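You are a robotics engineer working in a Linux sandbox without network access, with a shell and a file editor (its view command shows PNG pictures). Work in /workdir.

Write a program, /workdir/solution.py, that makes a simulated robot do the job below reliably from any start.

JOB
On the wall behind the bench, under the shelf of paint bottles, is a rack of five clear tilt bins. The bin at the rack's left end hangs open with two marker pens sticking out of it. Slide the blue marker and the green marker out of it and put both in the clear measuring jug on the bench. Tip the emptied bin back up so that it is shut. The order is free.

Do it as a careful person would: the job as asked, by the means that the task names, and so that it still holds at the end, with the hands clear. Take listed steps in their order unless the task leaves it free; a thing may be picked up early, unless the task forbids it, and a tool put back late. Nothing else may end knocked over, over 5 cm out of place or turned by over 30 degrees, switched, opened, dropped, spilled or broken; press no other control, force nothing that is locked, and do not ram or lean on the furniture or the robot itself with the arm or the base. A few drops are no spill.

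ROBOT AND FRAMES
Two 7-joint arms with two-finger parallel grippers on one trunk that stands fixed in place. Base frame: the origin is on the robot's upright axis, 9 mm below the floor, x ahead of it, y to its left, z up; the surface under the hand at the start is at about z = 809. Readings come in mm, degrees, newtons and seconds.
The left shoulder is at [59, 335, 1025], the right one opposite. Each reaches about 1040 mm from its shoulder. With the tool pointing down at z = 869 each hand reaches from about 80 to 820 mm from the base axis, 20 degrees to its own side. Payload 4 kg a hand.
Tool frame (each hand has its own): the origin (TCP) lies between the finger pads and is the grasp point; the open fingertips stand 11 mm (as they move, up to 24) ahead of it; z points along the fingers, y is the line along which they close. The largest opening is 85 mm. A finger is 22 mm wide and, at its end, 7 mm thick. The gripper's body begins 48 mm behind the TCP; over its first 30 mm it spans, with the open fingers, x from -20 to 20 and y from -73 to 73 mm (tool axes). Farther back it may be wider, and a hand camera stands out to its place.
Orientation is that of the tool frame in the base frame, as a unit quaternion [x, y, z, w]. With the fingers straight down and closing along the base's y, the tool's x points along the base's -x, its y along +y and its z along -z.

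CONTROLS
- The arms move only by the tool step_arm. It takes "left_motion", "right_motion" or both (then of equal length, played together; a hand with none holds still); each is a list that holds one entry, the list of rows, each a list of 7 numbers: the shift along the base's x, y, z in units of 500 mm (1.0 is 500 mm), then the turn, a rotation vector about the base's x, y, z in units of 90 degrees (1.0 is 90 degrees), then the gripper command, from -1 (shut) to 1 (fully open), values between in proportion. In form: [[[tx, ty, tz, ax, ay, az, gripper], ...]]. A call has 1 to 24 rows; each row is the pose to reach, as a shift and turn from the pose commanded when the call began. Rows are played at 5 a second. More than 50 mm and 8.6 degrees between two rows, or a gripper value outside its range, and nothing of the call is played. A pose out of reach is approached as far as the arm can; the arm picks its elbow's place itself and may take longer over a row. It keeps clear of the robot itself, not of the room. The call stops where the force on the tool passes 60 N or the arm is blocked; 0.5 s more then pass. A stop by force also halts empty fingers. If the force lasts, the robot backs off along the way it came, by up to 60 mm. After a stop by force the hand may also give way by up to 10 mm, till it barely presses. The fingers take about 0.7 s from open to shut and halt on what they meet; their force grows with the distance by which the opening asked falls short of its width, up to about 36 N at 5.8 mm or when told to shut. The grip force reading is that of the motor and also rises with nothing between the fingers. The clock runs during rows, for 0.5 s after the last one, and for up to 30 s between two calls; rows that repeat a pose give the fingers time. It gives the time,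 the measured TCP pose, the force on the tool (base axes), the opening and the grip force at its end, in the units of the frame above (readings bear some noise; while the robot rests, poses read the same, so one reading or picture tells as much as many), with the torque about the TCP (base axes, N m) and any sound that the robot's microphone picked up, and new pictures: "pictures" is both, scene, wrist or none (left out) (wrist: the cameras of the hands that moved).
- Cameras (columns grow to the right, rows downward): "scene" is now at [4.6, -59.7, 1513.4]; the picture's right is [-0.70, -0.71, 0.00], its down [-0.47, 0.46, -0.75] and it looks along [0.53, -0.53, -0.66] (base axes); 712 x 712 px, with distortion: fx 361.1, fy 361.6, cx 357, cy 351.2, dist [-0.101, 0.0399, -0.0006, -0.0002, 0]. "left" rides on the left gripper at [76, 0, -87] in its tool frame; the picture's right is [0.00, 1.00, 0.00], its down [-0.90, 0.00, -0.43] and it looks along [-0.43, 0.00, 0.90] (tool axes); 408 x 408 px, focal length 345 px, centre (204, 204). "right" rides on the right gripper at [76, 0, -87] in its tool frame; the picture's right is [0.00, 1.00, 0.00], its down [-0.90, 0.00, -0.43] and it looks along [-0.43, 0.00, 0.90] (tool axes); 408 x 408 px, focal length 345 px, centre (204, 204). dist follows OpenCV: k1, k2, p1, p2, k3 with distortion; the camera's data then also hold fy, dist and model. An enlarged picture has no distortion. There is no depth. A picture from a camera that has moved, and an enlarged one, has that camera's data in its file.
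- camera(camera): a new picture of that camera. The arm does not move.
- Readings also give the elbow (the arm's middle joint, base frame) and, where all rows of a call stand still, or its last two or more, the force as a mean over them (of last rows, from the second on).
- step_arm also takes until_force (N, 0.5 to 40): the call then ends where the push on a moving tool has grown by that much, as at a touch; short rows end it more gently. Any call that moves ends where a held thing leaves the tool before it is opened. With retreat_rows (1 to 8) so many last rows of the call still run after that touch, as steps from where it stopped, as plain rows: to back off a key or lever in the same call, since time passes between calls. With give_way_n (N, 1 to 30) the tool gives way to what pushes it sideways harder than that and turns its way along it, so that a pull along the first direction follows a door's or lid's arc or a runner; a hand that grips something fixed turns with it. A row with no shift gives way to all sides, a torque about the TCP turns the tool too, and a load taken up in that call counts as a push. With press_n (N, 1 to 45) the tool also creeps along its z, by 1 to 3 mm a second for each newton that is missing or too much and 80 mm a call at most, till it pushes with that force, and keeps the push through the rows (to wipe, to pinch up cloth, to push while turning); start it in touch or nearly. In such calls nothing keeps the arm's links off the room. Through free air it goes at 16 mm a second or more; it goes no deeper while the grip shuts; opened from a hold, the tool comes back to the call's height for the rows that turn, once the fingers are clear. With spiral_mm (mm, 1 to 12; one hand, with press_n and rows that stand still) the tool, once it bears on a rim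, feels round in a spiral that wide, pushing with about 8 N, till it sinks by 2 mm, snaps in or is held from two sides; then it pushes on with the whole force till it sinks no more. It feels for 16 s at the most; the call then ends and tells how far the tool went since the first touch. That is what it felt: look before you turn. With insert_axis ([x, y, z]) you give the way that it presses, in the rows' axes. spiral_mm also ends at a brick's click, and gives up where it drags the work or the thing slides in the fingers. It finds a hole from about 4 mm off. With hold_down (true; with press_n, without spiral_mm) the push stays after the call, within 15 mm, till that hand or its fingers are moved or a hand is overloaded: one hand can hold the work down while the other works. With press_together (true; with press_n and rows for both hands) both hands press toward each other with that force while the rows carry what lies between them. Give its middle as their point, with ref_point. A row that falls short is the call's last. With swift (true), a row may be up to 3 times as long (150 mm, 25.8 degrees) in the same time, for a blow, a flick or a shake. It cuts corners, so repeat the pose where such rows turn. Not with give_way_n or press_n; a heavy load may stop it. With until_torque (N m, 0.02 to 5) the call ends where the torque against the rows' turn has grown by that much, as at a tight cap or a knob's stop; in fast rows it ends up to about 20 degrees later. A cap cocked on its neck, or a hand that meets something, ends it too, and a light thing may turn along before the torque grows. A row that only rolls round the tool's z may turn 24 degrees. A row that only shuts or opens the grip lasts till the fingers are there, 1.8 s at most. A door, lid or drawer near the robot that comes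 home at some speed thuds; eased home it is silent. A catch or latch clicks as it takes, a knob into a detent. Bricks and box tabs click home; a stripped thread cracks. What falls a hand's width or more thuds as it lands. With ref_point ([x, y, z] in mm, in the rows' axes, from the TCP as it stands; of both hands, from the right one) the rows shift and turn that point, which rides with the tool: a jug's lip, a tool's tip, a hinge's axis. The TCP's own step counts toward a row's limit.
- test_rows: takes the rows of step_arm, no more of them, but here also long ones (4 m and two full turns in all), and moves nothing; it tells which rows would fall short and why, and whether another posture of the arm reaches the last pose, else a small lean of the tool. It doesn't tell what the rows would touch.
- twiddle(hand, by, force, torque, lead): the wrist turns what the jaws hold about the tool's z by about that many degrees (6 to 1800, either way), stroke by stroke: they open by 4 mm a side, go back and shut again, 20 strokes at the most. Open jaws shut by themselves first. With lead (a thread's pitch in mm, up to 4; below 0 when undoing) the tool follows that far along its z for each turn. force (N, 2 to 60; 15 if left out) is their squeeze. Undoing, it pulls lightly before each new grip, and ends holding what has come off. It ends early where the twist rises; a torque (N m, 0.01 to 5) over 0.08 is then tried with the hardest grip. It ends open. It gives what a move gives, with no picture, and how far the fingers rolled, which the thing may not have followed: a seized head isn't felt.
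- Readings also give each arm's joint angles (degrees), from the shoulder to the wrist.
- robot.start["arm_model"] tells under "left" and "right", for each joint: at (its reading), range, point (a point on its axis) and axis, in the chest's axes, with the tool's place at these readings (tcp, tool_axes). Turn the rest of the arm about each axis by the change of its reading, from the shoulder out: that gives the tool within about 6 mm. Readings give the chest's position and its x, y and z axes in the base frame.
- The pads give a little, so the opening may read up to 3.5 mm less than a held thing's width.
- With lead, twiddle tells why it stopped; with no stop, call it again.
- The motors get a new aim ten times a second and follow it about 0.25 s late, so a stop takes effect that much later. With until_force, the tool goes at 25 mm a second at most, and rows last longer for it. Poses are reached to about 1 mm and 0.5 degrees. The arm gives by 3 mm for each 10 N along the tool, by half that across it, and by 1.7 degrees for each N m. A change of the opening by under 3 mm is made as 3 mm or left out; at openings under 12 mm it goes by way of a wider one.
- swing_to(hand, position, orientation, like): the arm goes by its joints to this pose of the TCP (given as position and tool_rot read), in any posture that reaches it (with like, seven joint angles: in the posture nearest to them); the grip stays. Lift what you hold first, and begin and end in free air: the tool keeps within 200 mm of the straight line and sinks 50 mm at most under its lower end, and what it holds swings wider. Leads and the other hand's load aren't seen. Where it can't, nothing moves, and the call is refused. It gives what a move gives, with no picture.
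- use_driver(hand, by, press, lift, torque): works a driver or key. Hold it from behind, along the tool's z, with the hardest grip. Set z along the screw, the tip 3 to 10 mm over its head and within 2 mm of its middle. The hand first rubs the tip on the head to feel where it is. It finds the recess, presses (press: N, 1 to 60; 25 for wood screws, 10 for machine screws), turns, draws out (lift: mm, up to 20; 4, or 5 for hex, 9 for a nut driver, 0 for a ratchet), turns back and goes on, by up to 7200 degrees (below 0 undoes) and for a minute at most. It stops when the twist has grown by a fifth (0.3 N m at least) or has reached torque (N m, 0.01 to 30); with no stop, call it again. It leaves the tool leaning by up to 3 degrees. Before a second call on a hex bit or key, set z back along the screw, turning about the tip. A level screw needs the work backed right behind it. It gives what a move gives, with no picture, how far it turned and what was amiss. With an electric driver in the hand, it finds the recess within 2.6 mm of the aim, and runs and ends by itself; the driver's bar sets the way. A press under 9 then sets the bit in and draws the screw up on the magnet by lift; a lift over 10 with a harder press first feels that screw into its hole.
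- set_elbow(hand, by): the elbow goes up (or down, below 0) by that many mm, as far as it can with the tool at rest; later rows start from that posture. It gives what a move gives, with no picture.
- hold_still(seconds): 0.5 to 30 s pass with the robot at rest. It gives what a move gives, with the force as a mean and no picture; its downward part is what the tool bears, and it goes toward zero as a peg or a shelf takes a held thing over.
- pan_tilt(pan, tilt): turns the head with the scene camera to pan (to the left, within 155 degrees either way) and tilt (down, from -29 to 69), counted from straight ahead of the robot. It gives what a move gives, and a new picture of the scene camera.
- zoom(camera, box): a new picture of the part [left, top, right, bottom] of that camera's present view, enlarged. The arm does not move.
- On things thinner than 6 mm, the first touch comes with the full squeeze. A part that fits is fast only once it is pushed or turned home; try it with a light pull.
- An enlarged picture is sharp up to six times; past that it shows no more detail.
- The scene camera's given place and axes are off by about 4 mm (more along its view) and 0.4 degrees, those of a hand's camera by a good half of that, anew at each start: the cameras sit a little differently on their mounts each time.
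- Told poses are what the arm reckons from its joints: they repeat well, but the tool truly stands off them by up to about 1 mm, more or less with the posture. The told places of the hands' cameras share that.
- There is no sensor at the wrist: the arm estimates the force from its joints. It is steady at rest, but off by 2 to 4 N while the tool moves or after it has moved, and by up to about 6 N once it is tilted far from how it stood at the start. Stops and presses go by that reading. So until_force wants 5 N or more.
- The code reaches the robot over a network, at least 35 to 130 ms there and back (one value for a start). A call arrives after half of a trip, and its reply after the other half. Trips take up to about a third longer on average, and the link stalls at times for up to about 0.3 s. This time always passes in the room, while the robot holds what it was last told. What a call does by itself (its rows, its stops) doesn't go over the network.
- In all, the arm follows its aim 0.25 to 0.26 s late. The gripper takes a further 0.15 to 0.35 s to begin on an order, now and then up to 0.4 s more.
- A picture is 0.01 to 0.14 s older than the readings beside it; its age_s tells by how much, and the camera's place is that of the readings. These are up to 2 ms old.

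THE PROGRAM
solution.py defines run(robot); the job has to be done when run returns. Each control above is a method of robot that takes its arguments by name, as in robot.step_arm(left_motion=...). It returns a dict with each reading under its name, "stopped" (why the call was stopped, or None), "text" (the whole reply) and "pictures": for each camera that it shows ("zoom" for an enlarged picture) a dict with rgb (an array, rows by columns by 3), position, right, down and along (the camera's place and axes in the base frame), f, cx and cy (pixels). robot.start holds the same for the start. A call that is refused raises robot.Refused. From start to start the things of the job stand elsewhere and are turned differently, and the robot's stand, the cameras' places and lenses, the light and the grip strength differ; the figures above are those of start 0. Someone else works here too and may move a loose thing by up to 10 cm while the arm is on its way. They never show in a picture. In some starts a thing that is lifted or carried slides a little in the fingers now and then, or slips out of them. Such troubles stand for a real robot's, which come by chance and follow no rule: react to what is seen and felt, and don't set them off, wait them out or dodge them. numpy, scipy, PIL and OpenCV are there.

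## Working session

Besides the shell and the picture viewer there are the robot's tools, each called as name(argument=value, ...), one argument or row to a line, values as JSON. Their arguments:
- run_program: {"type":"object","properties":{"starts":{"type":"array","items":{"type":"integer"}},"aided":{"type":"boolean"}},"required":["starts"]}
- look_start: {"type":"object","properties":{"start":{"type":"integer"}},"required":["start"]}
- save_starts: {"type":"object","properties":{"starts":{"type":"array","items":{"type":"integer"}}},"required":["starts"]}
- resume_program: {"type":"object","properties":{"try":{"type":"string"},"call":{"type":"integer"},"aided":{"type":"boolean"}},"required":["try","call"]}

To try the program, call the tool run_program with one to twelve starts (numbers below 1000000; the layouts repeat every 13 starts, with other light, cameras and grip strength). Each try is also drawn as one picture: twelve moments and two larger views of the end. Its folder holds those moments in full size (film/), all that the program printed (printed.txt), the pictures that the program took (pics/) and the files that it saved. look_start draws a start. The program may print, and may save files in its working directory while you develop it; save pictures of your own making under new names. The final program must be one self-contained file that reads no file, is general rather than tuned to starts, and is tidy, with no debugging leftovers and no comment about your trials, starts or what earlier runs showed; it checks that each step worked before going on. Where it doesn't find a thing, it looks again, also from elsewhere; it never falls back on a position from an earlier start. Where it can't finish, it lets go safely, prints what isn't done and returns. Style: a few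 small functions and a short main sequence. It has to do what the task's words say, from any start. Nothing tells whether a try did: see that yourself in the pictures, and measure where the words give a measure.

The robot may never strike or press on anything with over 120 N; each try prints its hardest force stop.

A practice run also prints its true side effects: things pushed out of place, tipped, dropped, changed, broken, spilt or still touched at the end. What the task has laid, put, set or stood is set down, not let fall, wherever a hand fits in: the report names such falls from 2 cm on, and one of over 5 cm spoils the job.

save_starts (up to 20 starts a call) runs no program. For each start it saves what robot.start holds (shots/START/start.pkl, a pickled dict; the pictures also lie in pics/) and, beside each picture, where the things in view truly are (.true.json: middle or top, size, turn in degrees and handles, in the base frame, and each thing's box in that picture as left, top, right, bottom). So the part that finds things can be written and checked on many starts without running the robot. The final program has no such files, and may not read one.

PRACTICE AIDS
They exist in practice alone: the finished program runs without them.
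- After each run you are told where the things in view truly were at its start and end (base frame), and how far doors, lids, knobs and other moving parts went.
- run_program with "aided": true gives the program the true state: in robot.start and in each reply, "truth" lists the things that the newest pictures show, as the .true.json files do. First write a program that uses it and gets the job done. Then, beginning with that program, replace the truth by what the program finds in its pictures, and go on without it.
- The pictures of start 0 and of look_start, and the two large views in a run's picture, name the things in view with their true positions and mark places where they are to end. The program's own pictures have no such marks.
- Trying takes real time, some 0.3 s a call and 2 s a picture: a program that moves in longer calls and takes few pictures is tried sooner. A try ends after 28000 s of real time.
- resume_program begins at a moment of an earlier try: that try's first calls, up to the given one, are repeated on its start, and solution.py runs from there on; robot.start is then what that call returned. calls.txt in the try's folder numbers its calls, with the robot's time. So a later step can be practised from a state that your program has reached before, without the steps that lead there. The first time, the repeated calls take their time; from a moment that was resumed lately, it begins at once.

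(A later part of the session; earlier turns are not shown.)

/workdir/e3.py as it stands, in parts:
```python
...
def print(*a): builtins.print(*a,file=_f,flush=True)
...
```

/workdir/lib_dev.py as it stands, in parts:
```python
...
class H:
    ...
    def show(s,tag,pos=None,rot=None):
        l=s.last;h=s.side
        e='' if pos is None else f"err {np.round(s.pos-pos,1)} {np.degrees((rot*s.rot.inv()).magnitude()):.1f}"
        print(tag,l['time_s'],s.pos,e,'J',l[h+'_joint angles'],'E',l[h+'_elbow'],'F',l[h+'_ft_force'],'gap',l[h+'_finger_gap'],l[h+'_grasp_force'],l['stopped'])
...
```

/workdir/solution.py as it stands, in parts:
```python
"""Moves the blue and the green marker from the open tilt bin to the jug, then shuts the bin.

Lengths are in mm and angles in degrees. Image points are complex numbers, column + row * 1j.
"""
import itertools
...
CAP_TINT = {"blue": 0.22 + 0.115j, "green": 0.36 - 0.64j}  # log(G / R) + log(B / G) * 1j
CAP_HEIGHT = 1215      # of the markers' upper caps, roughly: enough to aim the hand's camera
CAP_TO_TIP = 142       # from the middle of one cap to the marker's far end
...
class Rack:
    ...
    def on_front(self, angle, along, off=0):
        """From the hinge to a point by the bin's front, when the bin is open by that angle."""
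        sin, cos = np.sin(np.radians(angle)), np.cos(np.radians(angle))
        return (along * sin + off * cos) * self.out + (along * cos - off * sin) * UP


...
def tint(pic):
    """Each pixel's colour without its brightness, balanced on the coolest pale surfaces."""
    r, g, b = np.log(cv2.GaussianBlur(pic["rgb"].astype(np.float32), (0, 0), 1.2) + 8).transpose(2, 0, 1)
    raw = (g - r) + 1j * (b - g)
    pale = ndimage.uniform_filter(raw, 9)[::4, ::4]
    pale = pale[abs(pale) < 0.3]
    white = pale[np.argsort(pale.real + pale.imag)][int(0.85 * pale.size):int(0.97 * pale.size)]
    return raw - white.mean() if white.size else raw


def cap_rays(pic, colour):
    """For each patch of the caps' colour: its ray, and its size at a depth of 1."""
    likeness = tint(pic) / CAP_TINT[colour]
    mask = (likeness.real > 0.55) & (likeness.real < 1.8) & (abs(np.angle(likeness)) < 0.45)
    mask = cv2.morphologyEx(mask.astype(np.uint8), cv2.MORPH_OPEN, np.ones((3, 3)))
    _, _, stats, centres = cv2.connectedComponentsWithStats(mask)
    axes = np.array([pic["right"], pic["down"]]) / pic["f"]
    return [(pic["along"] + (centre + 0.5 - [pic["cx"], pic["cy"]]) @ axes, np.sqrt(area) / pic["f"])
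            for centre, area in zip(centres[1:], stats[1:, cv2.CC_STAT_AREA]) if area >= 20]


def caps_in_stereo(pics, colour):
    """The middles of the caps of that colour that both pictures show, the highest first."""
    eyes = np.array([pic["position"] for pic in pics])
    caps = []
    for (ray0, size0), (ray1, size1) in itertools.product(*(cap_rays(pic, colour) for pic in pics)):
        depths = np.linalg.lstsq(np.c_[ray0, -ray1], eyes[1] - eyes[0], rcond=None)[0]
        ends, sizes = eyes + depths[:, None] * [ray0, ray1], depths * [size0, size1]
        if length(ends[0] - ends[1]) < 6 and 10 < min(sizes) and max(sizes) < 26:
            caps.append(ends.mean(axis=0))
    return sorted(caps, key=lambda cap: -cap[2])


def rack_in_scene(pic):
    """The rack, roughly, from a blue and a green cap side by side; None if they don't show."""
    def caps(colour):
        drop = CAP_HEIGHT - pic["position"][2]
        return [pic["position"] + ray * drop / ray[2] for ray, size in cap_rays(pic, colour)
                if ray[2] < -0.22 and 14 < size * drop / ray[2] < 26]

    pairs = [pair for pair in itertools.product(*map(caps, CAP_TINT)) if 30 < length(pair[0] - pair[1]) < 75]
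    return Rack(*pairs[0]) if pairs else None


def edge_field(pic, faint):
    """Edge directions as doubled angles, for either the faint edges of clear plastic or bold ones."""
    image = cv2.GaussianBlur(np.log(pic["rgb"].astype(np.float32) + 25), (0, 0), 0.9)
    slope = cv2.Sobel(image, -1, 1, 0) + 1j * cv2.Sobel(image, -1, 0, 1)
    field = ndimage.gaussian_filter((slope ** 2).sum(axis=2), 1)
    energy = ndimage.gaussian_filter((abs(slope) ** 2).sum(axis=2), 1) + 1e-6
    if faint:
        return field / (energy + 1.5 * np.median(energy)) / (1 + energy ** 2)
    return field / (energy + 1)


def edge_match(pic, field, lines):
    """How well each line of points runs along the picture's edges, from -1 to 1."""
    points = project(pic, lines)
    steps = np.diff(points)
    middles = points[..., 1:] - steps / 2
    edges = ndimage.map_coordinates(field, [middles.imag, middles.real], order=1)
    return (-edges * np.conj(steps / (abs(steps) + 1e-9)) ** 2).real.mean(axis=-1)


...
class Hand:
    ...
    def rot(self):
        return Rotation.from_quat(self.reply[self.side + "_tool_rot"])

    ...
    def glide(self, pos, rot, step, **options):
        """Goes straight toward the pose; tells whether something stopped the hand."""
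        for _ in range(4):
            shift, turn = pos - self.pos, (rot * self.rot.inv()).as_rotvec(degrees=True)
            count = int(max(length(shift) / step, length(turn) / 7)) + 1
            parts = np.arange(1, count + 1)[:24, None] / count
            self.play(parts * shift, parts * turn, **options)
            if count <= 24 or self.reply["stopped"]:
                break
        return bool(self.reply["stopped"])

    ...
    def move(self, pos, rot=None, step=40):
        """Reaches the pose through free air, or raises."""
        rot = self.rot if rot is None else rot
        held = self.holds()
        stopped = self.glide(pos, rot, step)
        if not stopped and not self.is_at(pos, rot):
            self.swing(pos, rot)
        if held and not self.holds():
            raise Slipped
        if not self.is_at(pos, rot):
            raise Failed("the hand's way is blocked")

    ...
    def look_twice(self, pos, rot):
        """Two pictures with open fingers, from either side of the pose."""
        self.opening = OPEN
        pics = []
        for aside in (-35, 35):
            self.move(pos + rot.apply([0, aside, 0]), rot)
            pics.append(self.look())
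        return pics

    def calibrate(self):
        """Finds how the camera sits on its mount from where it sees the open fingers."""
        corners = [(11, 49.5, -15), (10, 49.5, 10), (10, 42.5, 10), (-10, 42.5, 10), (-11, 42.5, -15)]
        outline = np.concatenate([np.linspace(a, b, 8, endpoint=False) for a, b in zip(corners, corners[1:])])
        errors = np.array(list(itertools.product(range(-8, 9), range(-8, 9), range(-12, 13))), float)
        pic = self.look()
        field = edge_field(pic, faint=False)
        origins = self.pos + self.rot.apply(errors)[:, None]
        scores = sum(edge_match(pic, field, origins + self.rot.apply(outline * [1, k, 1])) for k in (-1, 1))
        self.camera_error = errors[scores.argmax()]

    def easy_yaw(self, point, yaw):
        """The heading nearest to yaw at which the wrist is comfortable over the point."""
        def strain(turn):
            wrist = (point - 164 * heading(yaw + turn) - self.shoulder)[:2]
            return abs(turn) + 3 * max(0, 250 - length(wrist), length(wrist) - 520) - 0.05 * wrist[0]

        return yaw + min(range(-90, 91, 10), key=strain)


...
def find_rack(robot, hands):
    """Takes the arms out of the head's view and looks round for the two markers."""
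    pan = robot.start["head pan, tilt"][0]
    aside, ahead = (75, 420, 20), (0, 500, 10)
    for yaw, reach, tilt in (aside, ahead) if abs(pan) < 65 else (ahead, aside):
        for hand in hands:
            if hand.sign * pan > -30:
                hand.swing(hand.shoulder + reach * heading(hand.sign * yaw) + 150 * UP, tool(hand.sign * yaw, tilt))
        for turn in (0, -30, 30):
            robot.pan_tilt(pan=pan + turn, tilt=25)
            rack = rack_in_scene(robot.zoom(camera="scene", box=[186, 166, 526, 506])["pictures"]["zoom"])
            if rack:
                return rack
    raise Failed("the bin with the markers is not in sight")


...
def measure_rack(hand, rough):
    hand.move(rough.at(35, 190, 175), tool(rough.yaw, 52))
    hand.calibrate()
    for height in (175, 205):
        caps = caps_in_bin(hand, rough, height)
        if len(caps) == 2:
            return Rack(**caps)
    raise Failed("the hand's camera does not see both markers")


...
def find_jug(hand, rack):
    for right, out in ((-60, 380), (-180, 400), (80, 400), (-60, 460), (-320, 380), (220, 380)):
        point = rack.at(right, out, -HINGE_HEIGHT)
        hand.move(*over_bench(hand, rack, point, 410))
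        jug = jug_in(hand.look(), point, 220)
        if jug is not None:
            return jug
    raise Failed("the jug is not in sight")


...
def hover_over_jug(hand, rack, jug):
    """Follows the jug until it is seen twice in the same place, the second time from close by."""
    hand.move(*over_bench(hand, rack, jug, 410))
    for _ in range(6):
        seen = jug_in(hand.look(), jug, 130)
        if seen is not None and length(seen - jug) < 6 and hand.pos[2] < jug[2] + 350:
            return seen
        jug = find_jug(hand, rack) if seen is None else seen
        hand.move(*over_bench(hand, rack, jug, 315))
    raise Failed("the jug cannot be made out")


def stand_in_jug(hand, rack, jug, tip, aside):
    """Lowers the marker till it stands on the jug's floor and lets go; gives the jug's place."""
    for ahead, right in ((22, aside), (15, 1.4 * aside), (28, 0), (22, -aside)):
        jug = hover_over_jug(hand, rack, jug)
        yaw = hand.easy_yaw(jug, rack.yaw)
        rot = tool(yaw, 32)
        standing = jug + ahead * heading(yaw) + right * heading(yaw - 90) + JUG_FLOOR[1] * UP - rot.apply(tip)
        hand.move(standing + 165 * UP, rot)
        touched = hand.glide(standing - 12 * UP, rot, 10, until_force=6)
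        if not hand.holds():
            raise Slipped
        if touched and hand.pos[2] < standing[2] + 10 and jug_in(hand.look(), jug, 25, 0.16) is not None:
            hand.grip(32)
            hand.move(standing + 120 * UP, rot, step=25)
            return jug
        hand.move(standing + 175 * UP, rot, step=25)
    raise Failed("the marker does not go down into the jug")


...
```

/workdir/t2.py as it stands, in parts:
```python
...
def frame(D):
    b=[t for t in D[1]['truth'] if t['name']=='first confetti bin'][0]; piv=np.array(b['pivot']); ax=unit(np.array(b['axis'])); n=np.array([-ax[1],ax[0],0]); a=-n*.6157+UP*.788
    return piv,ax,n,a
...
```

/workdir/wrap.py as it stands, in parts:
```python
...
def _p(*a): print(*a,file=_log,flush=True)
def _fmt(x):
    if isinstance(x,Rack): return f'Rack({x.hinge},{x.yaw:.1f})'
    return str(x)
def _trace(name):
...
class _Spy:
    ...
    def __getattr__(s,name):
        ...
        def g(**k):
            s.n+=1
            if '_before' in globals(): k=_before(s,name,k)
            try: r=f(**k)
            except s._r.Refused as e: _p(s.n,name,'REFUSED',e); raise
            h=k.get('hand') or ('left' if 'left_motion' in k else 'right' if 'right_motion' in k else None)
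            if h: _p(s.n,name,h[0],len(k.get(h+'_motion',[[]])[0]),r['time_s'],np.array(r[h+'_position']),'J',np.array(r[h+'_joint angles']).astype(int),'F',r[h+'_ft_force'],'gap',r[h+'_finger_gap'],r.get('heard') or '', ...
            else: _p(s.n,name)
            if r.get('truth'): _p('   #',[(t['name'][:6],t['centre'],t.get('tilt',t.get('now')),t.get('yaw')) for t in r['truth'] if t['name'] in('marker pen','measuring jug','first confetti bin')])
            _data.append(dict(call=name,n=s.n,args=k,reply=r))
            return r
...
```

View /workdir/runs/013_start6/balls.png

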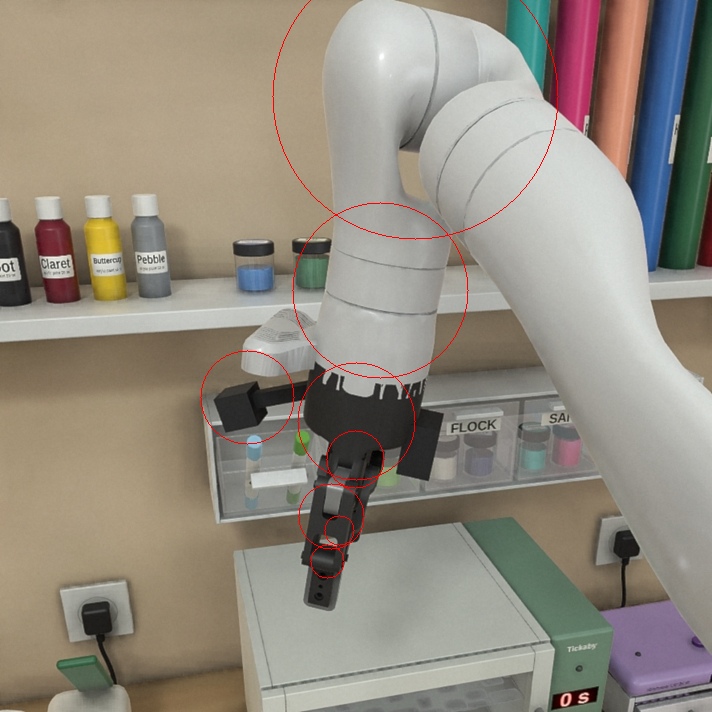

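```bash
cd /workdir && cp main.py main_v1.py && cat > main.py <<'E'
"""Moves the blue and the green marker from the open tilt bin to the jug, then shuts the bin.

Lengths are in mm and angles in degrees. Image points are complex numbers, column + row * 1j.
"""
from collections import namedtuple
from contextlib import suppress
from itertools import combinations, product

import cv2
import numpy as np
from scipy import ndimage
from scipy.spatial.transform import Rotation

UP = np.array([0.0, 0.0, 1.0])
OPEN = 85
CAP_TINT = {"blue": 0.22 + 0.115j, "green": 0.36 - 0.64j}  # log(G / R) + log(B / G) * 1j
CAP_HEIGHT = 1218    # of the markers' upper caps, roughly: enough to aim the hand's camera
BIN_SLOPE = 38       # of the open bin's front, from upright
HINGE_HEIGHT = 304   # of the bin's hinge over the bench
JUG_FLOOR = (49, 4)  # radius and height
JUG_RIM = (59, 144)
# Boxes in the rack's frame, by two corners: cabinet, rack with the open bin, shelf, wall, mug press.
FURNITURE = [((-50, -99, -304), (325, 245, -64)), ((-65, -99, 0), (565, 25, 125)),
             ((-58, 0, 40), (58, 95, 135)), ((-999, -99, 237), (999, 40, 999)),
             ((-999, -99, -304), (999, -90, 999)), ((-380, -99, -304), (-170, 200, -70))]
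# Balls in the tool's frame, by centre and radius: fingers, knuckles, body, camera, wrist.
HAND_SHAPE = np.array([(0, 24, 5, 14), (0, -24, 5, 14), (0, 42, -50, 22), (0, -42, -50, 22), (0, 0, -100, 40),
                       (-45, 0, -85, 26), (78, 0, -100, 26), (0, 0, -190, 50), (0, 0, -300, 70)])

# A marker is taken at pos and rot; the hand comes from, and leaves by, pos + way. tip is its far end.
Grasp = namedtuple("Grasp", "pos rot way tip")


class Failed(Exception):
    """The job cannot go on."""


class Slipped(Exception):
    """The marker is not between the fingers. The hand is in free air."""


# ---------------------------------------------------------------- geometry

def length(v):
    return np.linalg.norm(v, axis=-1)


def heading(yaw):
    return np.array([np.cos(np.radians(yaw)), np.sin(np.radians(yaw)), 0.0])


def bearing(v):
    return np.degrees(np.arctan2(v[1], v[0]))


def tool(yaw, tilt):
    """The fingers tilted from straight down toward the heading, with the camera on that side."""
    return Rotation.from_euler("ZYZ", [yaw, 180 - tilt, 180], degrees=True)


class Rack:
    """A frame (right, out, up) on the open bin's hinge, from the upper caps of the markers in it."""

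    def __init__(self, blue, green):
        middle = (blue + green) / 2
        self.yaw = max(bearing(green - blue) + np.array([90, -90]), key=lambda yaw: heading(yaw) @ middle)
        self.right, self.out = heading(self.yaw - 90), -heading(self.yaw)
        self.hinge = middle - self.on_front(BIN_SLOPE, 142.5, -8)

    def at(self, right, out, up):
        return self.hinge + right * self.right + out * self.out + up * UP

    def local(self, points):
        return (points - self.hinge) @ np.c_[self.right, self.out, UP]

    def on_front(self, angle, along, off=0):
        """From the hinge to a point by the bin's front, when the bin is open by that angle."""
        sin, cos = np.sin(np.radians(angle)), np.cos(np.radians(angle))
        return (along * sin + off * cos) * self.out + (along * cos - off * sin) * UP

    def skew(self, hand):
        """How far a hand turns from facing the wall, to reach the bin from far to one side."""
        return np.interp(self.local(hand.shoulder)[0], [-500, -220, 220, 500], [-15, 0, 0, 15])


def clearance(rack, pos, rot, jug=None):
    """The least room between the hand and the furniture, and the jug if that is given."""
    centres = pos + rot.apply(HAND_SHAPE[:, :3])
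    local = rack.local(centres)
    gaps = [length(local - local.clip(*box)) for box in FURNITURE]
    if jug is not None:
        beyond = np.c_[length((centres - jug)[:, :2]), centres[:, 2] - jug[2]] - JUG_RIM
        gaps.append(length(beyond.clip(0)))
    return (np.array(gaps) - HAND_SHAPE[:, 3]).min()


# ---------------------------------------------------------------- vision

def project(pic, points):
    seen = points - pic["position"]
    flat = (seen @ pic["right"] + 1j * (seen @ pic["down"])) / np.maximum(seen @ pic["along"], 1)
    return pic["cx"] - 0.5 + 1j * (pic["cy"] - 0.5) + pic["f"] * flat


def tint(pic):
    """Each pixel's colour without its brightness, balanced on the coolest pale surfaces."""
    rgb = cv2.GaussianBlur(pic["rgb"].astype(np.float32), (0, 0), 1.2).transpose(2, 0, 1)
    r, g, b = np.log(rgb + 8)
    tints = (g - r) + 1j * (b - g)
    pale = ndimage.uniform_filter(tints, 9)[::4, ::4]
    pale = pale[abs(pale) < 0.3]
    white = pale[np.argsort(pale.real + pale.imag)][int(0.85 * pale.size):int(0.97 * pale.size)]
    tints -= white.mean() if white.size else 0
    red_burnt, _, blue_burnt = rgb > 246
    return np.select([red_burnt, blue_burnt], [0, tints.real * (1 + 0.5j)], tints)


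def cap_rays(pic, colour):
    """For each patch of the caps' colour: its ray, and its size at a depth of 1."""
    likeness = tint(pic) / CAP_TINT[colour]
    mask = (likeness.real > 0.55) & (likeness.real < 2) & (abs(np.angle(likeness)) < 0.5)
    mask = cv2.morphologyEx(mask.astype(np.uint8), cv2.MORPH_OPEN, np.ones((3, 3)))
    _, _, stats, centres = cv2.connectedComponentsWithStats(mask)
    axes = np.array([pic["right"], pic["down"]]) / pic["f"]
    return [(pic["along"] + (centre + 0.5 - [pic["cx"], pic["cy"]]) @ axes, np.sqrt(area) / pic["f"])
            for centre, area in zip(centres[1:], stats[1:, cv2.CC_STAT_AREA]) if area >= 20]


def caps_in_stereo(pics, colour):
    """The middles of the caps of that colour that both pictures show, the highest first."""
    eyes = np.array([pic["position"] for pic in pics])
    caps = []
    for (ray0, size0), (ray1, size1) in product(*(cap_rays(pic, colour) for pic in pics)):
        depths = np.linalg.lstsq(np.c_[ray0, -ray1], eyes[1] - eyes[0], rcond=None)[0]
        ends, sizes = eyes + depths[:, None] * [ray0, ray1], depths * [size0, size1]
        if length(ends[0] - ends[1]) < 6 and 10 < min(sizes) and max(sizes) < 28:
            caps.append(ends.mean(axis=0))
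    return sorted(caps, key=lambda cap: -cap[2])


def marker_among(caps):
    """Two of the caps that are as far apart as a marker's, or None."""
    return next((pair for pair in combinations(caps, 2) if 105 < length(pair[0] - pair[1]) < 140), None)


def rack_in_scene(pic):
    """The rack, roughly, from a blue and a green cap side by side; None if they don't show."""
    drop = CAP_HEIGHT - pic["position"][2]
    blue, green = ([pic["position"] + ray * drop / ray[2] for ray, size in cap_rays(pic, colour)
                    if ray[2] < -0.2 and 14 < size * drop / ray[2] < 26] for colour in CAP_TINT)
    return next((Rack(b, g) for b, g in product(blue, green) if 35 < length(b - g) < 70), None)


def edge_field(pic, faint):
    """Edge directions as doubled angles, for either the faint edges of clear plastic or bold ones."""
    image = cv2.GaussianBlur(np.log(pic["rgb"].astype(np.float32) + 25), (0, 0), 0.9)
    slope = cv2.Sobel(image, -1, 1, 0) + 1j * cv2.Sobel(image, -1, 0, 1)
    field = ndimage.gaussian_filter((slope ** 2).sum(axis=2), 1)
    energy = ndimage.gaussian_filter((abs(slope) ** 2).sum(axis=2), 1) + 1e-6
    if faint:
        return field / (energy + 1.5 * np.median(energy)) / (1 + energy ** 2)
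    return field / (energy + 1)


def edge_match(pic, field, lines):
    """How well each line of points runs along the picture's edges, from -1 to 1."""
    points = project(pic, lines)
    steps = np.diff(points)
    middles = points[..., 1:] - steps / 2
    edges = ndimage.map_coordinates(field, [middles.imag, middles.real], order=1)
    return (-edges * np.conj(steps / (abs(steps) + 1e-9)) ** 2).real.mean(axis=-1)


def jug_in(pic, near, reach, least):
    """The middle of the jug's base, where its floor and rim fit clearly best and well enough; or None."""
    grid = np.arange(-reach, reach + 1, 2.5)
    places = near + np.array(list(product(grid, grid, [0])))
    circle = np.array([heading(yaw) for yaw in range(0, 361, 9)])
    field = edge_field(pic, faint=True)
    floor, rim = (edge_match(pic, field, places[:, None] + radius * circle + height * UP).clip(0)
                  for radius, height in (JUG_FLOOR, JUG_RIM))
    scores = np.sqrt(floor * rim)
    best = places[scores.argmax()]
    rival = scores[length(places - best) > 20].max()
    return best if scores.max() > max(least, 1.3 * rival) else None


def handle_angle(pic, rack):
    """About how far the bin is open, from where on its arc the white handle stands out."""
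    light = np.log(cv2.blur(pic["rgb"].mean(axis=2), (3, 3)) + 8)
    angles = range(-6, BIN_SLOPE + 5, 2)

    def brightness(rights):
        points = project(pic, np.array([[rack.at(right, 0, 0) + rack.on_front(angle, 101, 20)
                                         for right in rights] for angle in angles]))
        return ndimage.map_coordinates(light, [points.imag, points.real], order=1).mean(axis=1)

    return angles[np.argmax(brightness(range(-24, 25, 4)) - brightness((-44, -40, 40, 44)))]


# ---------------------------------------------------------------- the arm

class Hand:
    def __init__(self, robot, side):
        self.robot, self.side, self.reply = robot, side, robot.start
        self.sign = 1 if side == "left" else -1
        self.shoulder = np.array([59.0, 335.0 * self.sign, 1025.0])
        self.opening = OPEN
        self.camera_error = np.zeros(3)

    @property
    def pos(self):
        return np.array(self.reply[self.side + "_position"])

    @property
    def rot(self):
        return Rotation.from_quat(self.reply[self.side + "_tool_rot"])

    def holds(self):
        return self.opening == 0 and 12 < self.reply[self.side + "_finger_gap"] < 24

    def is_at(self, pos, rot):
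        return length(pos - self.pos) < 8 and np.degrees((rot * self.rot.inv()).magnitude()) < 4

    def motion(self, poses):
        rows = [[*(pos - self.pos) / 500, *(rot * self.rot.inv()).as_rotvec(degrees=True) / 90,
                 2 * self.opening / OPEN - 1] for pos, rot in poses]
        return {self.side + "_motion": [np.array(rows).tolist()]}

    def play(self, poses, **options):
        """Goes through the poses; tells whether something stopped the hand."""
        self.reply = self.robot.step_arm(**self.motion(poses), **options)
        return bool(self.reply["stopped"])

    def glide(self, pos, rot, step, **options):
        """Goes straight toward the pose; tells whether something stopped the hand."""
        for _ in range(4):
            shift, turn = pos - self.pos, (rot * self.rot.inv()).as_rotvec()
            count = int(max(length(shift) / step, np.degrees(length(turn)) / 7)) + 1
            stopped = self.play([(self.pos + part * shift, Rotation.from_rotvec(part * turn) * self.rot)
                                 for part in np.arange(1, count + 1)[:24] / count], **options)
            if stopped or count <= 24:
                break
        return stopped

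    def swing(self, pos, rot):
        """Goes to the pose by the joints, into a posture with the elbow up and leaning toward it."""
        posture = [-bearing(pos - self.shoulder), 20, 0, 80, 0, 60, 0]
        self.reply = self.robot.swing_to(hand=self.side, position=pos.tolist(),
                                         orientation=rot.as_quat().tolist(), like=posture)

    def move(self, pos, rot, step=40):
        """Reaches the pose through free air, with whatever the hand holds, or raises."""
        held = self.holds()
        stopped = self.glide(pos, rot, step)
        if held and not self.holds():
            self.glide(pos, rot, step)
        elif not stopped and not self.is_at(pos, rot):
            self.swing(pos, rot)
        if held and not self.holds():
            raise Slipped
        if not self.is_at(pos, rot):
            raise Failed("the hand's way is blocked")

    def ready_for(self, *poses):
        """Whether the hand can pass through the poses, if need be from a new posture at the first."""
        verdict = self.robot.test_rows(**self.motion(poses))["text"]
        if "short" in verdict and "no clear posture" not in verdict:
            with suppress(self.robot.Refused):
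                self.swing(*poses[0])
                verdict = self.robot.test_rows(**self.motion(poses))["text"]
        return "short" not in verdict

    def grip(self, opening):
        self.opening = opening
        self.play([(self.pos, self.rot)] * 2)

    def look(self):
        pic = self.robot.camera(camera=self.side)["pictures"][self.side]
        return dict(pic, position=pic["position"] - self.rot.apply(self.camera_error))

    def look_twice(self, pos, rot):
        """Two pictures with open fingers, from either side of the pose."""
        self.opening = OPEN
        pics = []
        for aside in (-35, 35):
            self.move(pos + rot.apply([0, aside, 0]), rot)
            pics.append(self.look())
        return pics

    def calibrate(self):
        """Finds how the camera sits on its mount from where it sees the open fingers."""
        corners = [(11, 49.5, -15), (10, 49.5, 10), (10, 42.5, 10), (-10, 42.5, 10), (-11, 42.5, -15)]
        outline = np.concatenate([np.linspace(a, b, 8, endpoint=False) for a, b in zip(corners, corners[1:])])
        errors = np.array(list(product(range(-9, 10), range(-9, 10), range(-13, 14))), float)
        pic = self.look()
        field = edge_field(pic, faint=False)
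        origins = self.pos + self.rot.apply(errors)[:, None]
        scores = sum(edge_match(pic, field, origins + self.rot.apply(outline * [1, k, 1])) for k in (-1, 1))
        self.camera_error = errors[scores.argmax()]

    def easy_yaw(self, point, yaw):
        """The heading nearest to yaw at which the wrist is comfortable over the point."""
        def strain(turn):
            wrist = (point - 164 * heading(yaw + turn) - self.shoulder)[:2]
            return abs(turn) + 3 * max(0, 250 - length(wrist), length(wrist) - 480) - 0.05 * wrist[0]

        return yaw + min(range(-90, 91, 10), key=strain)


# ---------------------------------------------------------------- finding things

def before_bin(hand, rack, back, up, tilt):
    """A pose that faces the bin's mouth from that far back and that high over the hinge."""
    yaw = rack.yaw + rack.skew(hand)
    return rack.at(0, 80, up) - back * heading(yaw), tool(yaw, tilt)


def over_bench(hand, rack, point, height):
    """A pose that high over the bench, clear of the rack, that looks down on the point."""
    right, out, _ = rack.local(point)
    above = rack.at(right, max(out, 210), height - HINGE_HEIGHT)
    yaw = hand.easy_yaw(above, rack.yaw)
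    return above - 70 * heading(yaw), tool(yaw, 32)


def spot_rack(robot, hands):
    """Takes the arms out of the head's view and looks round for the two markers."""
    pan = robot.start["head pan, tilt"][0]
    aside, ahead = (75, 420, 20), (0, 500, 10)
    for yaw, reach, tilt in (aside, ahead) if abs(pan) < 65 else (ahead, aside):
        for hand in [hand for hand in hands if hand.sign * pan > -30]:
            with suppress(robot.Refused):
                hand.swing(hand.shoulder + reach * heading(hand.sign * yaw) + 150 * UP, tool(hand.sign * yaw, tilt))
        for turn in (0, -30, 30):
            robot.pan_tilt(pan=pan + turn, tilt=25)
            rack = rack_in_scene(robot.zoom(camera="scene", box=[186, 166, 526, 506])["pictures"]["zoom"])
            if rack:
                return rack
    raise Failed("the bin with the markers is not in sight")


def caps_in_bin(hand, rack, colours):
    """By colour, the upper cap of each of those markers that sticks out of the bin."""
    found = {}
    for view in ((85, 175, 52), (110, 140, 65), (60, 190, 45)):
        missing = [colour for colour in colours if colour not in found]
        if not missing:
            break
        pics = hand.look_twice(*before_bin(hand, rack, *view))
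        found.update({colour: cap for colour in missing for cap in caps_in_stereo(pics, colour)[:1]
                      if np.all(abs(rack.local(cap) - [0, 80, 117]) < [85, 75, 30])})
    return found


def find_rack(robot):
    """The hand that is to do the job, and the rack as that hand's camera measures it."""
    hands = [Hand(robot, side) for side in ("left", "right")]
    rough = spot_rack(robot, hands)
    hand = min(hands, key=lambda hand: length(hand.shoulder - rough.at(0, 300, 0)))
    hand.move(*before_bin(hand, rough, 120, 175, 52))
    hand.calibrate()
    caps = caps_in_bin(hand, rough, CAP_TINT)
    if len(caps) < 2:
        raise Failed("the hand's camera does not see both markers")
    return hand, Rack(**caps)


def find_jug(hand, rack):
    for right, out in ((-60, 380), (-180, 400), (80, 400), (-60, 460), (-300, 380), (200, 380)):
        point = rack.at(right, out, -HINGE_HEIGHT)
        with suppress(hand.robot.Refused):
            hand.move(*over_bench(hand, rack, point, 410))
        jug = jug_in(hand.look(), point, 220, 0.33)
        if jug is not None:
            return jug
    raise Failed("the jug is not in sight")


def follow_jug(hand, rack, jug):
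    """Updates jug in place, till a look from close by shows it where it was last seen."""
    for _ in range(6):
        hand.move(*over_bench(hand, rack, jug, 330))
        seen = jug_in(hand.look(), jug, 130, 0.26)
        steady = seen is not None and length(seen - jug) < 8
        jug[:] = find_jug(hand, rack) if seen is None else seen
        if steady:
            return
    raise Failed("the jug cannot be made out")


def is_in_jug(hand, rack, jug, colour):
    for height in (330, 280):
        caps = caps_in_stereo(hand.look_twice(*over_bench(hand, rack, jug, height)), colour)
        follow_jug(hand, rack, jug)
        if any(z < JUG_RIM[1] + 6 and np.hypot(x, y) < JUG_FLOOR[0] + z / 8
               for x, y, z in (cap - jug for cap in caps)):
            return True
    return False


def find_fallen(hand, rack, colour):
    """The two caps of a marker that lies on the cabinet or the bench, or None."""
    caps = []
    for right, out in ((0, 210), (0, 400), (-170, 400), (-150, 210), (170, 400), (170, 210), (-60, 500)):
        with suppress(hand.robot.Refused):
            caps += caps_in_stereo(hand.look_twice(*over_bench(hand, rack, rack.at(right, out, 0), 440)), colour)
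            if marker_among(caps):
                middle = np.mean(marker_among(caps), axis=0)
                view = over_bench(hand, rack, middle, 300 if rack.local(middle)[1] > 260 else 440)
                caps = caps_in_stereo(hand.look_twice(*view), colour) + caps
                break
    return marker_among(caps)


# ---------------------------------------------------------------- choosing poses

def grasp_in_bin(hand, rack, cap):
    axis = rack.on_front(BIN_SLOPE, 1)
    rot = Rotation.from_rotvec(2 * rack.skew(hand) * axis, degrees=True) * tool(rack.yaw, 60)
    grasp = Grasp(cap - 9 * axis, rot, 130 * axis, cap - 142 * axis)
    return grasp if hand.ready_for((grasp.pos + grasp.way, rot), (grasp.pos, rot)) else None


def grasp_fallen(hand, rack, jug, caps):
    """A slanted fingertip hold on one cap, such that the hand can later stand the marker up."""
    for room, tilt, (near, far) in product((12, 0), (50, -25, 38), (caps, caps[::-1])):
        axis = (far - near) / length(far - near)
        rot = tool(bearing(axis), tilt + np.degrees(np.arcsin(axis[2])))
        pos = near + 3 * axis - 13 * UP - rot.apply([-11 * np.sign(tilt), 0, 23])
        from_wall = max(0, 160 - min(rack.local(cap)[1] for cap in caps))
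        way = max(140, 20 - rack.local(pos)[2]) * UP + from_wall * rack.out
        free = min(clearance(rack, pos + part * way, rot, jug) for part in np.linspace(0, 1, 9)) > room
        if free and axis[2] < 0.2 and hand.ready_for((pos + way, rot), (pos, rot)):
            return Grasp(pos, rot, way, far + 15 * axis)
    return None


def choose_grasp(hand, rack, jug, colour):
    """How to take that marker from the bin, or else from where it has fallen; None if it can't be."""
    in_bin = caps_in_bin(hand, rack, [colour])
    if in_bin:
        return grasp_in_bin(hand, rack, in_bin[colour])
    caps = find_fallen(hand, rack, colour)
    return caps and grasp_fallen(hand, rack, jug, caps)


def standing_pose(hand, rack, jug, tip, ahead, right):
    """A pose in which the held marker stands nearly upright at that spot of the jug's floor."""
    slant = np.degrees(np.arctan2(-tip[0], tip[2]))
    lean = np.clip(32 - slant, -19, 19)
    ahead, right = np.sign(lean) * ahead + 0.4 * lean, right * (1 - abs(lean) / 40)
    for yaw in hand.easy_yaw(jug, rack.yaw) + np.array([0, 30, -30, 60, -60, 90, -90, 120, -120]):
        rot = tool(yaw, slant + lean)
        pos = jug + ahead * heading(yaw) + right * heading(yaw - 90) + JUG_FLOOR[1] * UP - rot.apply(tip)
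        if clearance(rack, pos, rot) > 10 and hand.ready_for((pos + 170 * UP, rot), (pos, rot)):
            return pos, rot
    raise Failed("the jug is out of reach")


# ---------------------------------------------------------------- the steps

def take(hand, grasp):
    """Grips the marker and draws it clear; gives its far end in the tool's frame."""
    pos, rot, way, tip = grasp
    hand.opening = 40
    hand.move(pos + way, rot)
    if hand.glide(pos, rot, 10, until_force=7):
        hand.glide(hand.pos + 2 * way / length(way), rot, 10)
    if length(hand.pos - pos) < 15:
        hand.grip(0)
    tip = hand.rot.inv().apply(tip - hand.pos)
    hand.move(pos + way, rot, step=20)
    if not hand.holds():
        raise Slipped
    return tip


def put_back(hand, grasp):
    """Sets a held marker down where it was taken, and lets go."""
    pos, rot, way, _ = grasp
    with suppress(Failed, Slipped, hand.robot.Refused):
        hand.glide(np.r_[hand.pos[:2], max(hand.pos[2], (pos + way)[2])], hand.rot, 20)
        hand.move(pos + way, rot)
        hand.glide(pos, rot, 10, until_force=7)
        hand.grip(40)
        hand.move(pos + way, rot)


def stand_in_jug(hand, rack, jug, tip, side):
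    """Lowers the marker till it stands on the jug's floor, and only then lets go."""
    hand.move(*over_bench(hand, rack, jug, 410))
    for ahead, right, slack in ((18, 20, 10), (11, 28, 18), (24, 0, 25), (18, -20, 30)):
        follow_jug(hand, rack, jug)
        pos, rot = standing_pose(hand, rack, jug, tip, ahead, side * right)
        hand.move(pos + 170 * UP, rot)
        touched = hand.holds() and hand.glide(pos - 20 * UP, rot, 10, until_force=6)
        if (touched and hand.holds() and hand.pos[2] < pos[2] + slack
                and jug_in(hand.look(), jug, 25, 0.16) is not None):
            hand.grip(32)
        hand.move(pos + 170 * UP, rot, step=25)
        if not hand.holds():
            return
    raise Failed("the marker does not go down into the jug")


def move_marker(hand, rack, jug, colour):
    """Brings one marker to the jug, taking it up again if it slips; tells whether it is there."""
    for _ in range(5):
        grasp = choose_grasp(hand, rack, jug, colour)
        if not grasp:
            break
        try:
            with suppress(Slipped):
                stand_in_jug(hand, rack, jug, take(hand, grasp), side=-1 if colour == "blue" else 1)
        finally:
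            if hand.holds():
                put_back(hand, grasp)
        if is_in_jug(hand, rack, jug, colour):
            return True
    return False


def shut_bin(hand, rack):
    """Pushes the bin's front along its arc to its stop; tells whether it is felt and seen to be shut."""
    view = before_bin(hand, rack, 110, 130, 70)
    rot = tool(rack.yaw + rack.skew(hand), 65)
    hinge = rack.hinge - rot.apply([11, 0, 24])  # where the TCP is when the fingertips are on the hinge
    arc = [hinge + rack.on_front(angle, 75, 2) for angle in np.linspace(BIN_SLOPE + 4, -12, 24)]
    for force in (15, 26, 38):
        hand.grip(0)
        hand.ready_for(view, (arc[0], rot), (arc[-1], rot))
        hand.move(arc[0] + 50 * rack.out - 5 * UP, rot)
        hand.move(arc[0] + 20 * rack.out - 5 * UP, rot)
        home = hand.play([(pos, rot) for pos in arc], until_force=force) and (hand.pos - hinge) @ rack.out < 8
        hand.glide(hand.pos + 60 * rack.out, rot, 30)
        hand.move(*view)
        if home and handle_angle(hand.look(), rack) <= 2:
            return True
    return False


def run(robot):
    to_move, shut = list(CAP_TINT), False
    try:
        hand, rack = find_rack(robot)
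        jug = find_jug(hand, rack)
        for colour in CAP_TINT:
            if move_marker(hand, rack, jug, colour):
                to_move.remove(colour)
        shut = not caps_in_bin(hand, rack, to_move) and shut_bin(hand, rack)
    except (Failed, robot.Refused) as reason:
        print(f"Stopped: {reason}.")
    for colour in to_move:
        print(f"Not done: the {colour} marker is not in the jug.")
    if not shut:
        print("Not done: the bin is not shut.")
E
sed -i "s/^for _n in '.*'.split/for _n in 'spot_rack find_rack caps_in_bin find_jug is_in_jug take stand_in_jug move_marker handle_angle shut_bin jug_in caps_in_stereo find_fallen grasp_fallen standing_pose put_back'.split/" wrap.py
python3 - <<'E'
s=open('/workdir/wrap.py').read()
s=s.replace("    return str(x)","    if isinstance(x,Rotation): z=x.apply([0,0,1]); y=x.apply([0,1,0]); yw=bearing(y)+90; return f'tool({yw:.0f},{np.degrees(np.arctan2(z@heading(yw),-z[2])):.0f})'\n    if isinstance(x,tuple): return '('+', '.join(map(_fmt,x))+')'\n    if isinstance(x,Hand): return x.side+str(x.camera_error)\n    return str(x)")
s=s.replace("            if h: _p(","            if name=='test_rows': _p(s.n,name,r['text'])\n            elif h: _p(")
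open('/workdir/wrap.py','w').write(s)
E
cat main.py wrap.py > solution.py; python3 -c "import main"; wc main.py
```

```text
  557  3256 24973 main.py
```

run_program(
  starts=[26,28,31],
)

```text
start 26: the program ran to its end; ended at 114 s after 69 calls; force stops 0; side effects: none; picture: runs/014_start26/film.png
truly, at the start (base frame, mm): marker pen middle [864.0, -487.0, 1172.0], turned -50.0 degrees; measuring jug middle [663.0, -216.0, 876.0], turned -148.0 degrees; marker pen middle [826.0, -519.0, 1172.0], turned -50.0 degrees; first confetti bin middle [868.0, -531.0, 1151.0], turned to 38.0 degrees (shut 0.0, open 38.0); drying cabinet start key middle [495.0, -533.0, 903.0], slid to -0.0 (shut 0.0, open 4.0); wet watercolor card middle [437.0, -280.0, 804.0], turned -140.0 degrees; drying cabinet door middle [633.0, -411.0, 924.0], turned to 0.0 degrees (shut 0.0, open 115.0); filled resin mold middle [214.0, -466.0, 809.0], turned -51.0 degrees; drying cabinet middle [696.0, -539.0, 923.0], turned -140.0 degrees
truly, at the end (base frame, mm): marker pen middle [670.0, -203.0, 872.0], turned 19.0 degrees; measuring jug middle [663.0, -216.0, 876.0], turned -148.0 degrees; marker pen middle [667.0, -227.0, 878.0], turned -48.0 degrees; first confetti bin middle [886.0, -552.0, 1145.0], turned to -0.0 degrees (shut 0.0, open 38.0); first mica bin middle [790.0, -632.0, 1145.0], turned to -0.0 degrees (shut 0.0, open 38.0); mica jar middle [815.0, -623.0, 1136.0], turned -157.0 degrees; glitter jar middle [886.0, -549.0, 1388.0], turned -155.0 degrees; glitter jar middle [837.0, -588.0, 1388.0], turned -160.0 degrees; mica jar middle [776.0, -655.0, 1136.0], turned -143.0 degrees; glitter jar middle [790.0, -630.0, 1388.0],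 turned -152.0 degrees; acrylic paint bottle middle [968.0, -481.0, 1413.0], turned -139.0 degrees; glitter jar middle [743.0, -669.0, 1388.0], turned -144.0 degrees; flock jar middle [719.0, -703.0, 1136.0], turned -148.0 degrees; acrylic paint bottle middle [1002.0, -452.0, 1413.0], turned -128.0 degrees; first flock bin middle [694.0, -713.0, 1145.0], turned to -0.0 degrees (shut 0.0, open 38.0); drying cabinet door middle [633.0, -411.0, 924.0], turned to 0.0 degrees (shut 0.0, open 115.0)
truly, parts that move: first confetti bin turns from 0 (shut) to 38 (open) degrees: 38 at the start, -0 to 38 on the way, -0 at the end; drying cabinet start key slides from 0 (shut) to 4 (open) mm: -0 at the start, -0 to -0 on the way, -0 at the end; drying cabinet door turns from 0 (shut) to 115 (open) degrees: 0 at the start, 0 to 0 on the way, 0 at the end; first sand bin turns from 0 (shut) to 38 (open) degrees: -0 at the start, -0 to -0 on the way, -0 at the end; resin lamp start key slides from 0 (shut) to 4 (open) mm: -0 at the start, -0 to -0 on the way, -0 at the end; first chalk bin turns from 0 (shut) to 38 (open) degrees: -0 at the start, -0 to -0 on the way, -0 at the end; resin lamp tray slides from 0 (shut) to 105 (open) mm: 0 at the start, 0 to 0 on the way, 0 at the end; first mica bin turns from 0 (shut) to 38 (open) degrees: -0 at the start, -0 to -0 on the way, -0 at the end

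start 28: the program ran to its end; ended at 102 s after 67 calls; force stops 0; side effects: none; picture: runs/014_start28/film.png
truly, at the start (base frame, mm): measuring jug middle [210.0, -604.0, 882.0], turned -95.0 degrees; first confetti bin middle [181.0, -981.0, 1157.0], turned to 38.0 degrees (shut 0.0, open 38.0); drying cabinet door middle [96.0, -731.0, 930.0], turned to 0.0 degrees (shut 0.0, open 115.0); drying cabinet start key middle [-88.0, -723.0, 909.0], slid to -0.0 (shut 0.0, open 4.0); drying cabinet middle [52.0, -867.0, 929.0], turned 176.0 degrees; first mica bin middle [55.0, -1000.0, 1151.0], turned to -0.0 degrees (shut 0.0, open 38.0); first flock bin middle [-70.0, -991.0, 1151.0], turned to -0.0 degrees (shut 0.0, open 38.0); flock jar middle [-46.0, -1001.0, 1142.0], turned 168.0 degrees; flock jar middle [-96.0, -998.0, 1142.0], turned 155.0 degrees; wet watercolor card middle [45.0, -501.0, 810.0], turned 176.0 degrees; sand jar middle [-170.0, -992.0, 1142.0], turned 174.0 degrees; first sand bin middle [-195.0, -982.0, 1151.0], turned to -0.0 degrees (shut 0.0, open 38.0); glitter jar middle [-5.0, -993.0, 1394.0], turned 172.0 degrees; sand jar middle [-220.0, -989.0, 1142.0], turned -164.0 degrees; mug press clamp lever middle [412.0, -908.0, 984.0], turned to 0.0 degrees (shut 0.0, open 50.0)
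truly, at the end (base frame, mm): marker pen middle [212.0, -583.0, 875.0], turned -161.0 degrees; measuring jug middle [210.0, -604.0, 882.0], turned -95.0 degrees; marker pen middle [194.0, -575.0, 882.0], turned -132.0 degrees; first confetti bin middle [179.0, -1009.0, 1151.0], turned to -0.0 degrees (shut 0.0, open 38.0); glitter jar middle [182.0, -1006.0, 1394.0], turned 161.0 degrees; first mica bin middle [55.0, -1000.0, 1151.0], turned to -0.0 degrees (shut 0.0, open 38.0); mica jar middle [79.0, -1010.0, 1142.0], turned 159.0 degrees; glitter jar middle [119.0, -1000.0, 1394.0], turned 156.0 degrees; mica jar middle [29.0, -1007.0, 1142.0], turned 173.0 degrees; glitter jar middle [56.0, -998.0, 1394.0], turned 164.0 degrees; acrylic paint bottle middle [288.0, -1014.0, 1419.0], turned 177.0 degrees; acrylic paint bottle middle [332.0, -1017.0, 1419.0], turned -172.0 degrees; glitter jar middle [-5.0, -993.0, 1394.0], turned 172.0 degrees; flock jar middle [-46.0, -1001.0, 1142.0], turned 168.0 degrees; drying cabinet door middle [96.0, -731.0, 930.0], turned to 0.0 degrees (shut 0.0, open 115.0); first flock bin middle [-70.0, -991.0, 1151.0], turned to -0.0 degrees (shut 0.0, open 38.0)
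truly, parts that move: first confetti bin turns from 0 (shut) to 38 (open) degrees: 38 at the start, -0 to 38 on the way, -0 at the end; drying cabinet door turns from 0 (shut) to 115 (open) degrees: 0 at the start, 0 to 0 on the way, 0 at the end; drying cabinet start key slides from 0 (shut) to 4 (open) mm: -0 at the start, -0 to -0 on the way, -0 at the end; first mica bin turns from 0 (shut) to 38 (open) degrees: -0 at the start, -0 to -0 on the way, -0 at the end; first flock bin turns from 0 (shut) to 38 (open) degrees: -0 at the start, -0 to -0 on the way, -0 at the end; first sand bin turns from 0 (shut) to 38 (open) degrees: -0 at the start, -0 to -0 on the way, -0 at the end; mug press clamp lever turns from 0 (shut) to 50 (open) degrees: 0 at the start, 0 to 0 on the way, 0 at the end; mug press power switch turns from 0 (shut) to 40 (open) degrees: -0 at the start, -0 to -0 on the way, -0 at the end

start 31: the program ran to its end; ended at 107 s after 67 calls; force stops 0; side effects: none; picture: runs/014_start31/film.png
truly, at the start (base frame, mm): marker pen middle [607.0, -709.0, 1176.0], turned -43.0 degrees; measuring jug middle [261.0, -442.0, 880.0], turned -29.0 degrees; marker pen middle [573.0, -745.0, 1176.0], turned -43.0 degrees; first confetti bin middle [616.0, -751.0, 1155.0], turned to 38.0 degrees (shut 0.0, open 38.0); drying cabinet start key middle [247.0, -800.0, 907.0], slid to -0.0 (shut 0.0, open 4.0); drying cabinet door middle [368.0, -662.0, 928.0], turned to 0.0 degrees (shut 0.0, open 115.0); wet watercolor card middle [157.0, -557.0, 808.0], turned -133.0 degrees; drying cabinet middle [446.0, -782.0, 927.0], turned -133.0 degrees; filled resin mold middle [-41.0, -770.0, 813.0], turned -44.0 degrees; first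 flock bin middle [467.0, -954.0, 1149.0], turned to -0.0 degrees (shut 0.0, open 38.0); flock jar middle [490.0, -942.0, 1140.0], turned -140.0 degrees; flock jar middle [456.0, -978.0, 1140.0], turned -154.0 degrees; first mica bin middle [552.0, -862.0, 1149.0], turned to -0.0 degrees (shut 0.0, open 38.0); mica jar middle [541.0, -887.0, 1140.0], turned -136.0 degrees; mica jar middle [575.0, -850.0, 1140.0], turned -150.0 degrees
truly, at the end (base frame, mm): marker pen middle [257.0, -431.0, 877.0], turned -92.0 degrees; measuring jug middle [261.0, -442.0, 880.0], turned -29.0 degrees; marker pen middle [234.0, -419.0, 883.0], turned -117.0 degrees; first confetti bin middle [637.0, -771.0, 1149.0], turned to -0.0 degrees (shut 0.0, open 38.0); glitter jar middle [636.0, -767.0, 1392.0], turned -148.0 degrees; glitter jar middle [593.0, -812.0, 1392.0], turned -153.0 degrees; first mica bin middle [552.0, -862.0, 1149.0], turned to -0.0 degrees (shut 0.0, open 38.0); mica jar middle [575.0, -850.0, 1140.0], turned -150.0 degrees; glitter jar middle [552.0, -860.0, 1392.0], turned -144.0 degrees; mica jar middle [541.0, -887.0, 1140.0], turned -136.0 degrees; acrylic paint bottle middle [709.0, -690.0, 1417.0], turned -132.0 degrees; acrylic paint bottle middle [739.0, -656.0, 1417.0], turned -121.0 degrees; glitter jar middle [509.0, -904.0, 1392.0], turned -137.0 degrees; flock jar middle [490.0, -942.0, 1140.0], turned -140.0 degrees; acrylic paint bottle middle [771.0, -622.0, 1417.0], turned -138.0 degrees; drying cabinet door middle [368.0, -662.0, 928.0], turned to 0.0 degrees (shut 0.0, open 115.0)
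truly, parts that move: first confetti bin turns from 0 (shut) to 38 (open) degrees: 38 at the start, -0 to 38 on the way, -0 at the end; drying cabinet start key slides from 0 (shut) to 4 (open) mm: -0 at the start, -0 to -0 on the way, -0 at the end; drying cabinet door turns from 0 (shut) to 115 (open) degrees: 0 at the start, 0 to 0 on the way, 0 at the end; first flock bin turns from 0 (shut) to 38 (open) degrees: -0 at the start, -0 to -0 on the way, -0 at the end; first mica bin turns from 0 (shut) to 38 (open) degrees: -0 at the start, -0 to -0 on the way, -0 at the end; first sand bin turns from 0 (shut) to 38 (open) degrees: -0 at the start, -0 to -0 on the way, -0 at the end; mug press clamp lever turns from 0 (shut) to 50 (open) degrees: 0 at the start, 0 to 0 on the way, 0 at the end; mug press power switch turns from 0 (shut) to 40 (open) degrees: -0 at the start, -0 to -0 on the way, -0 at the end
```

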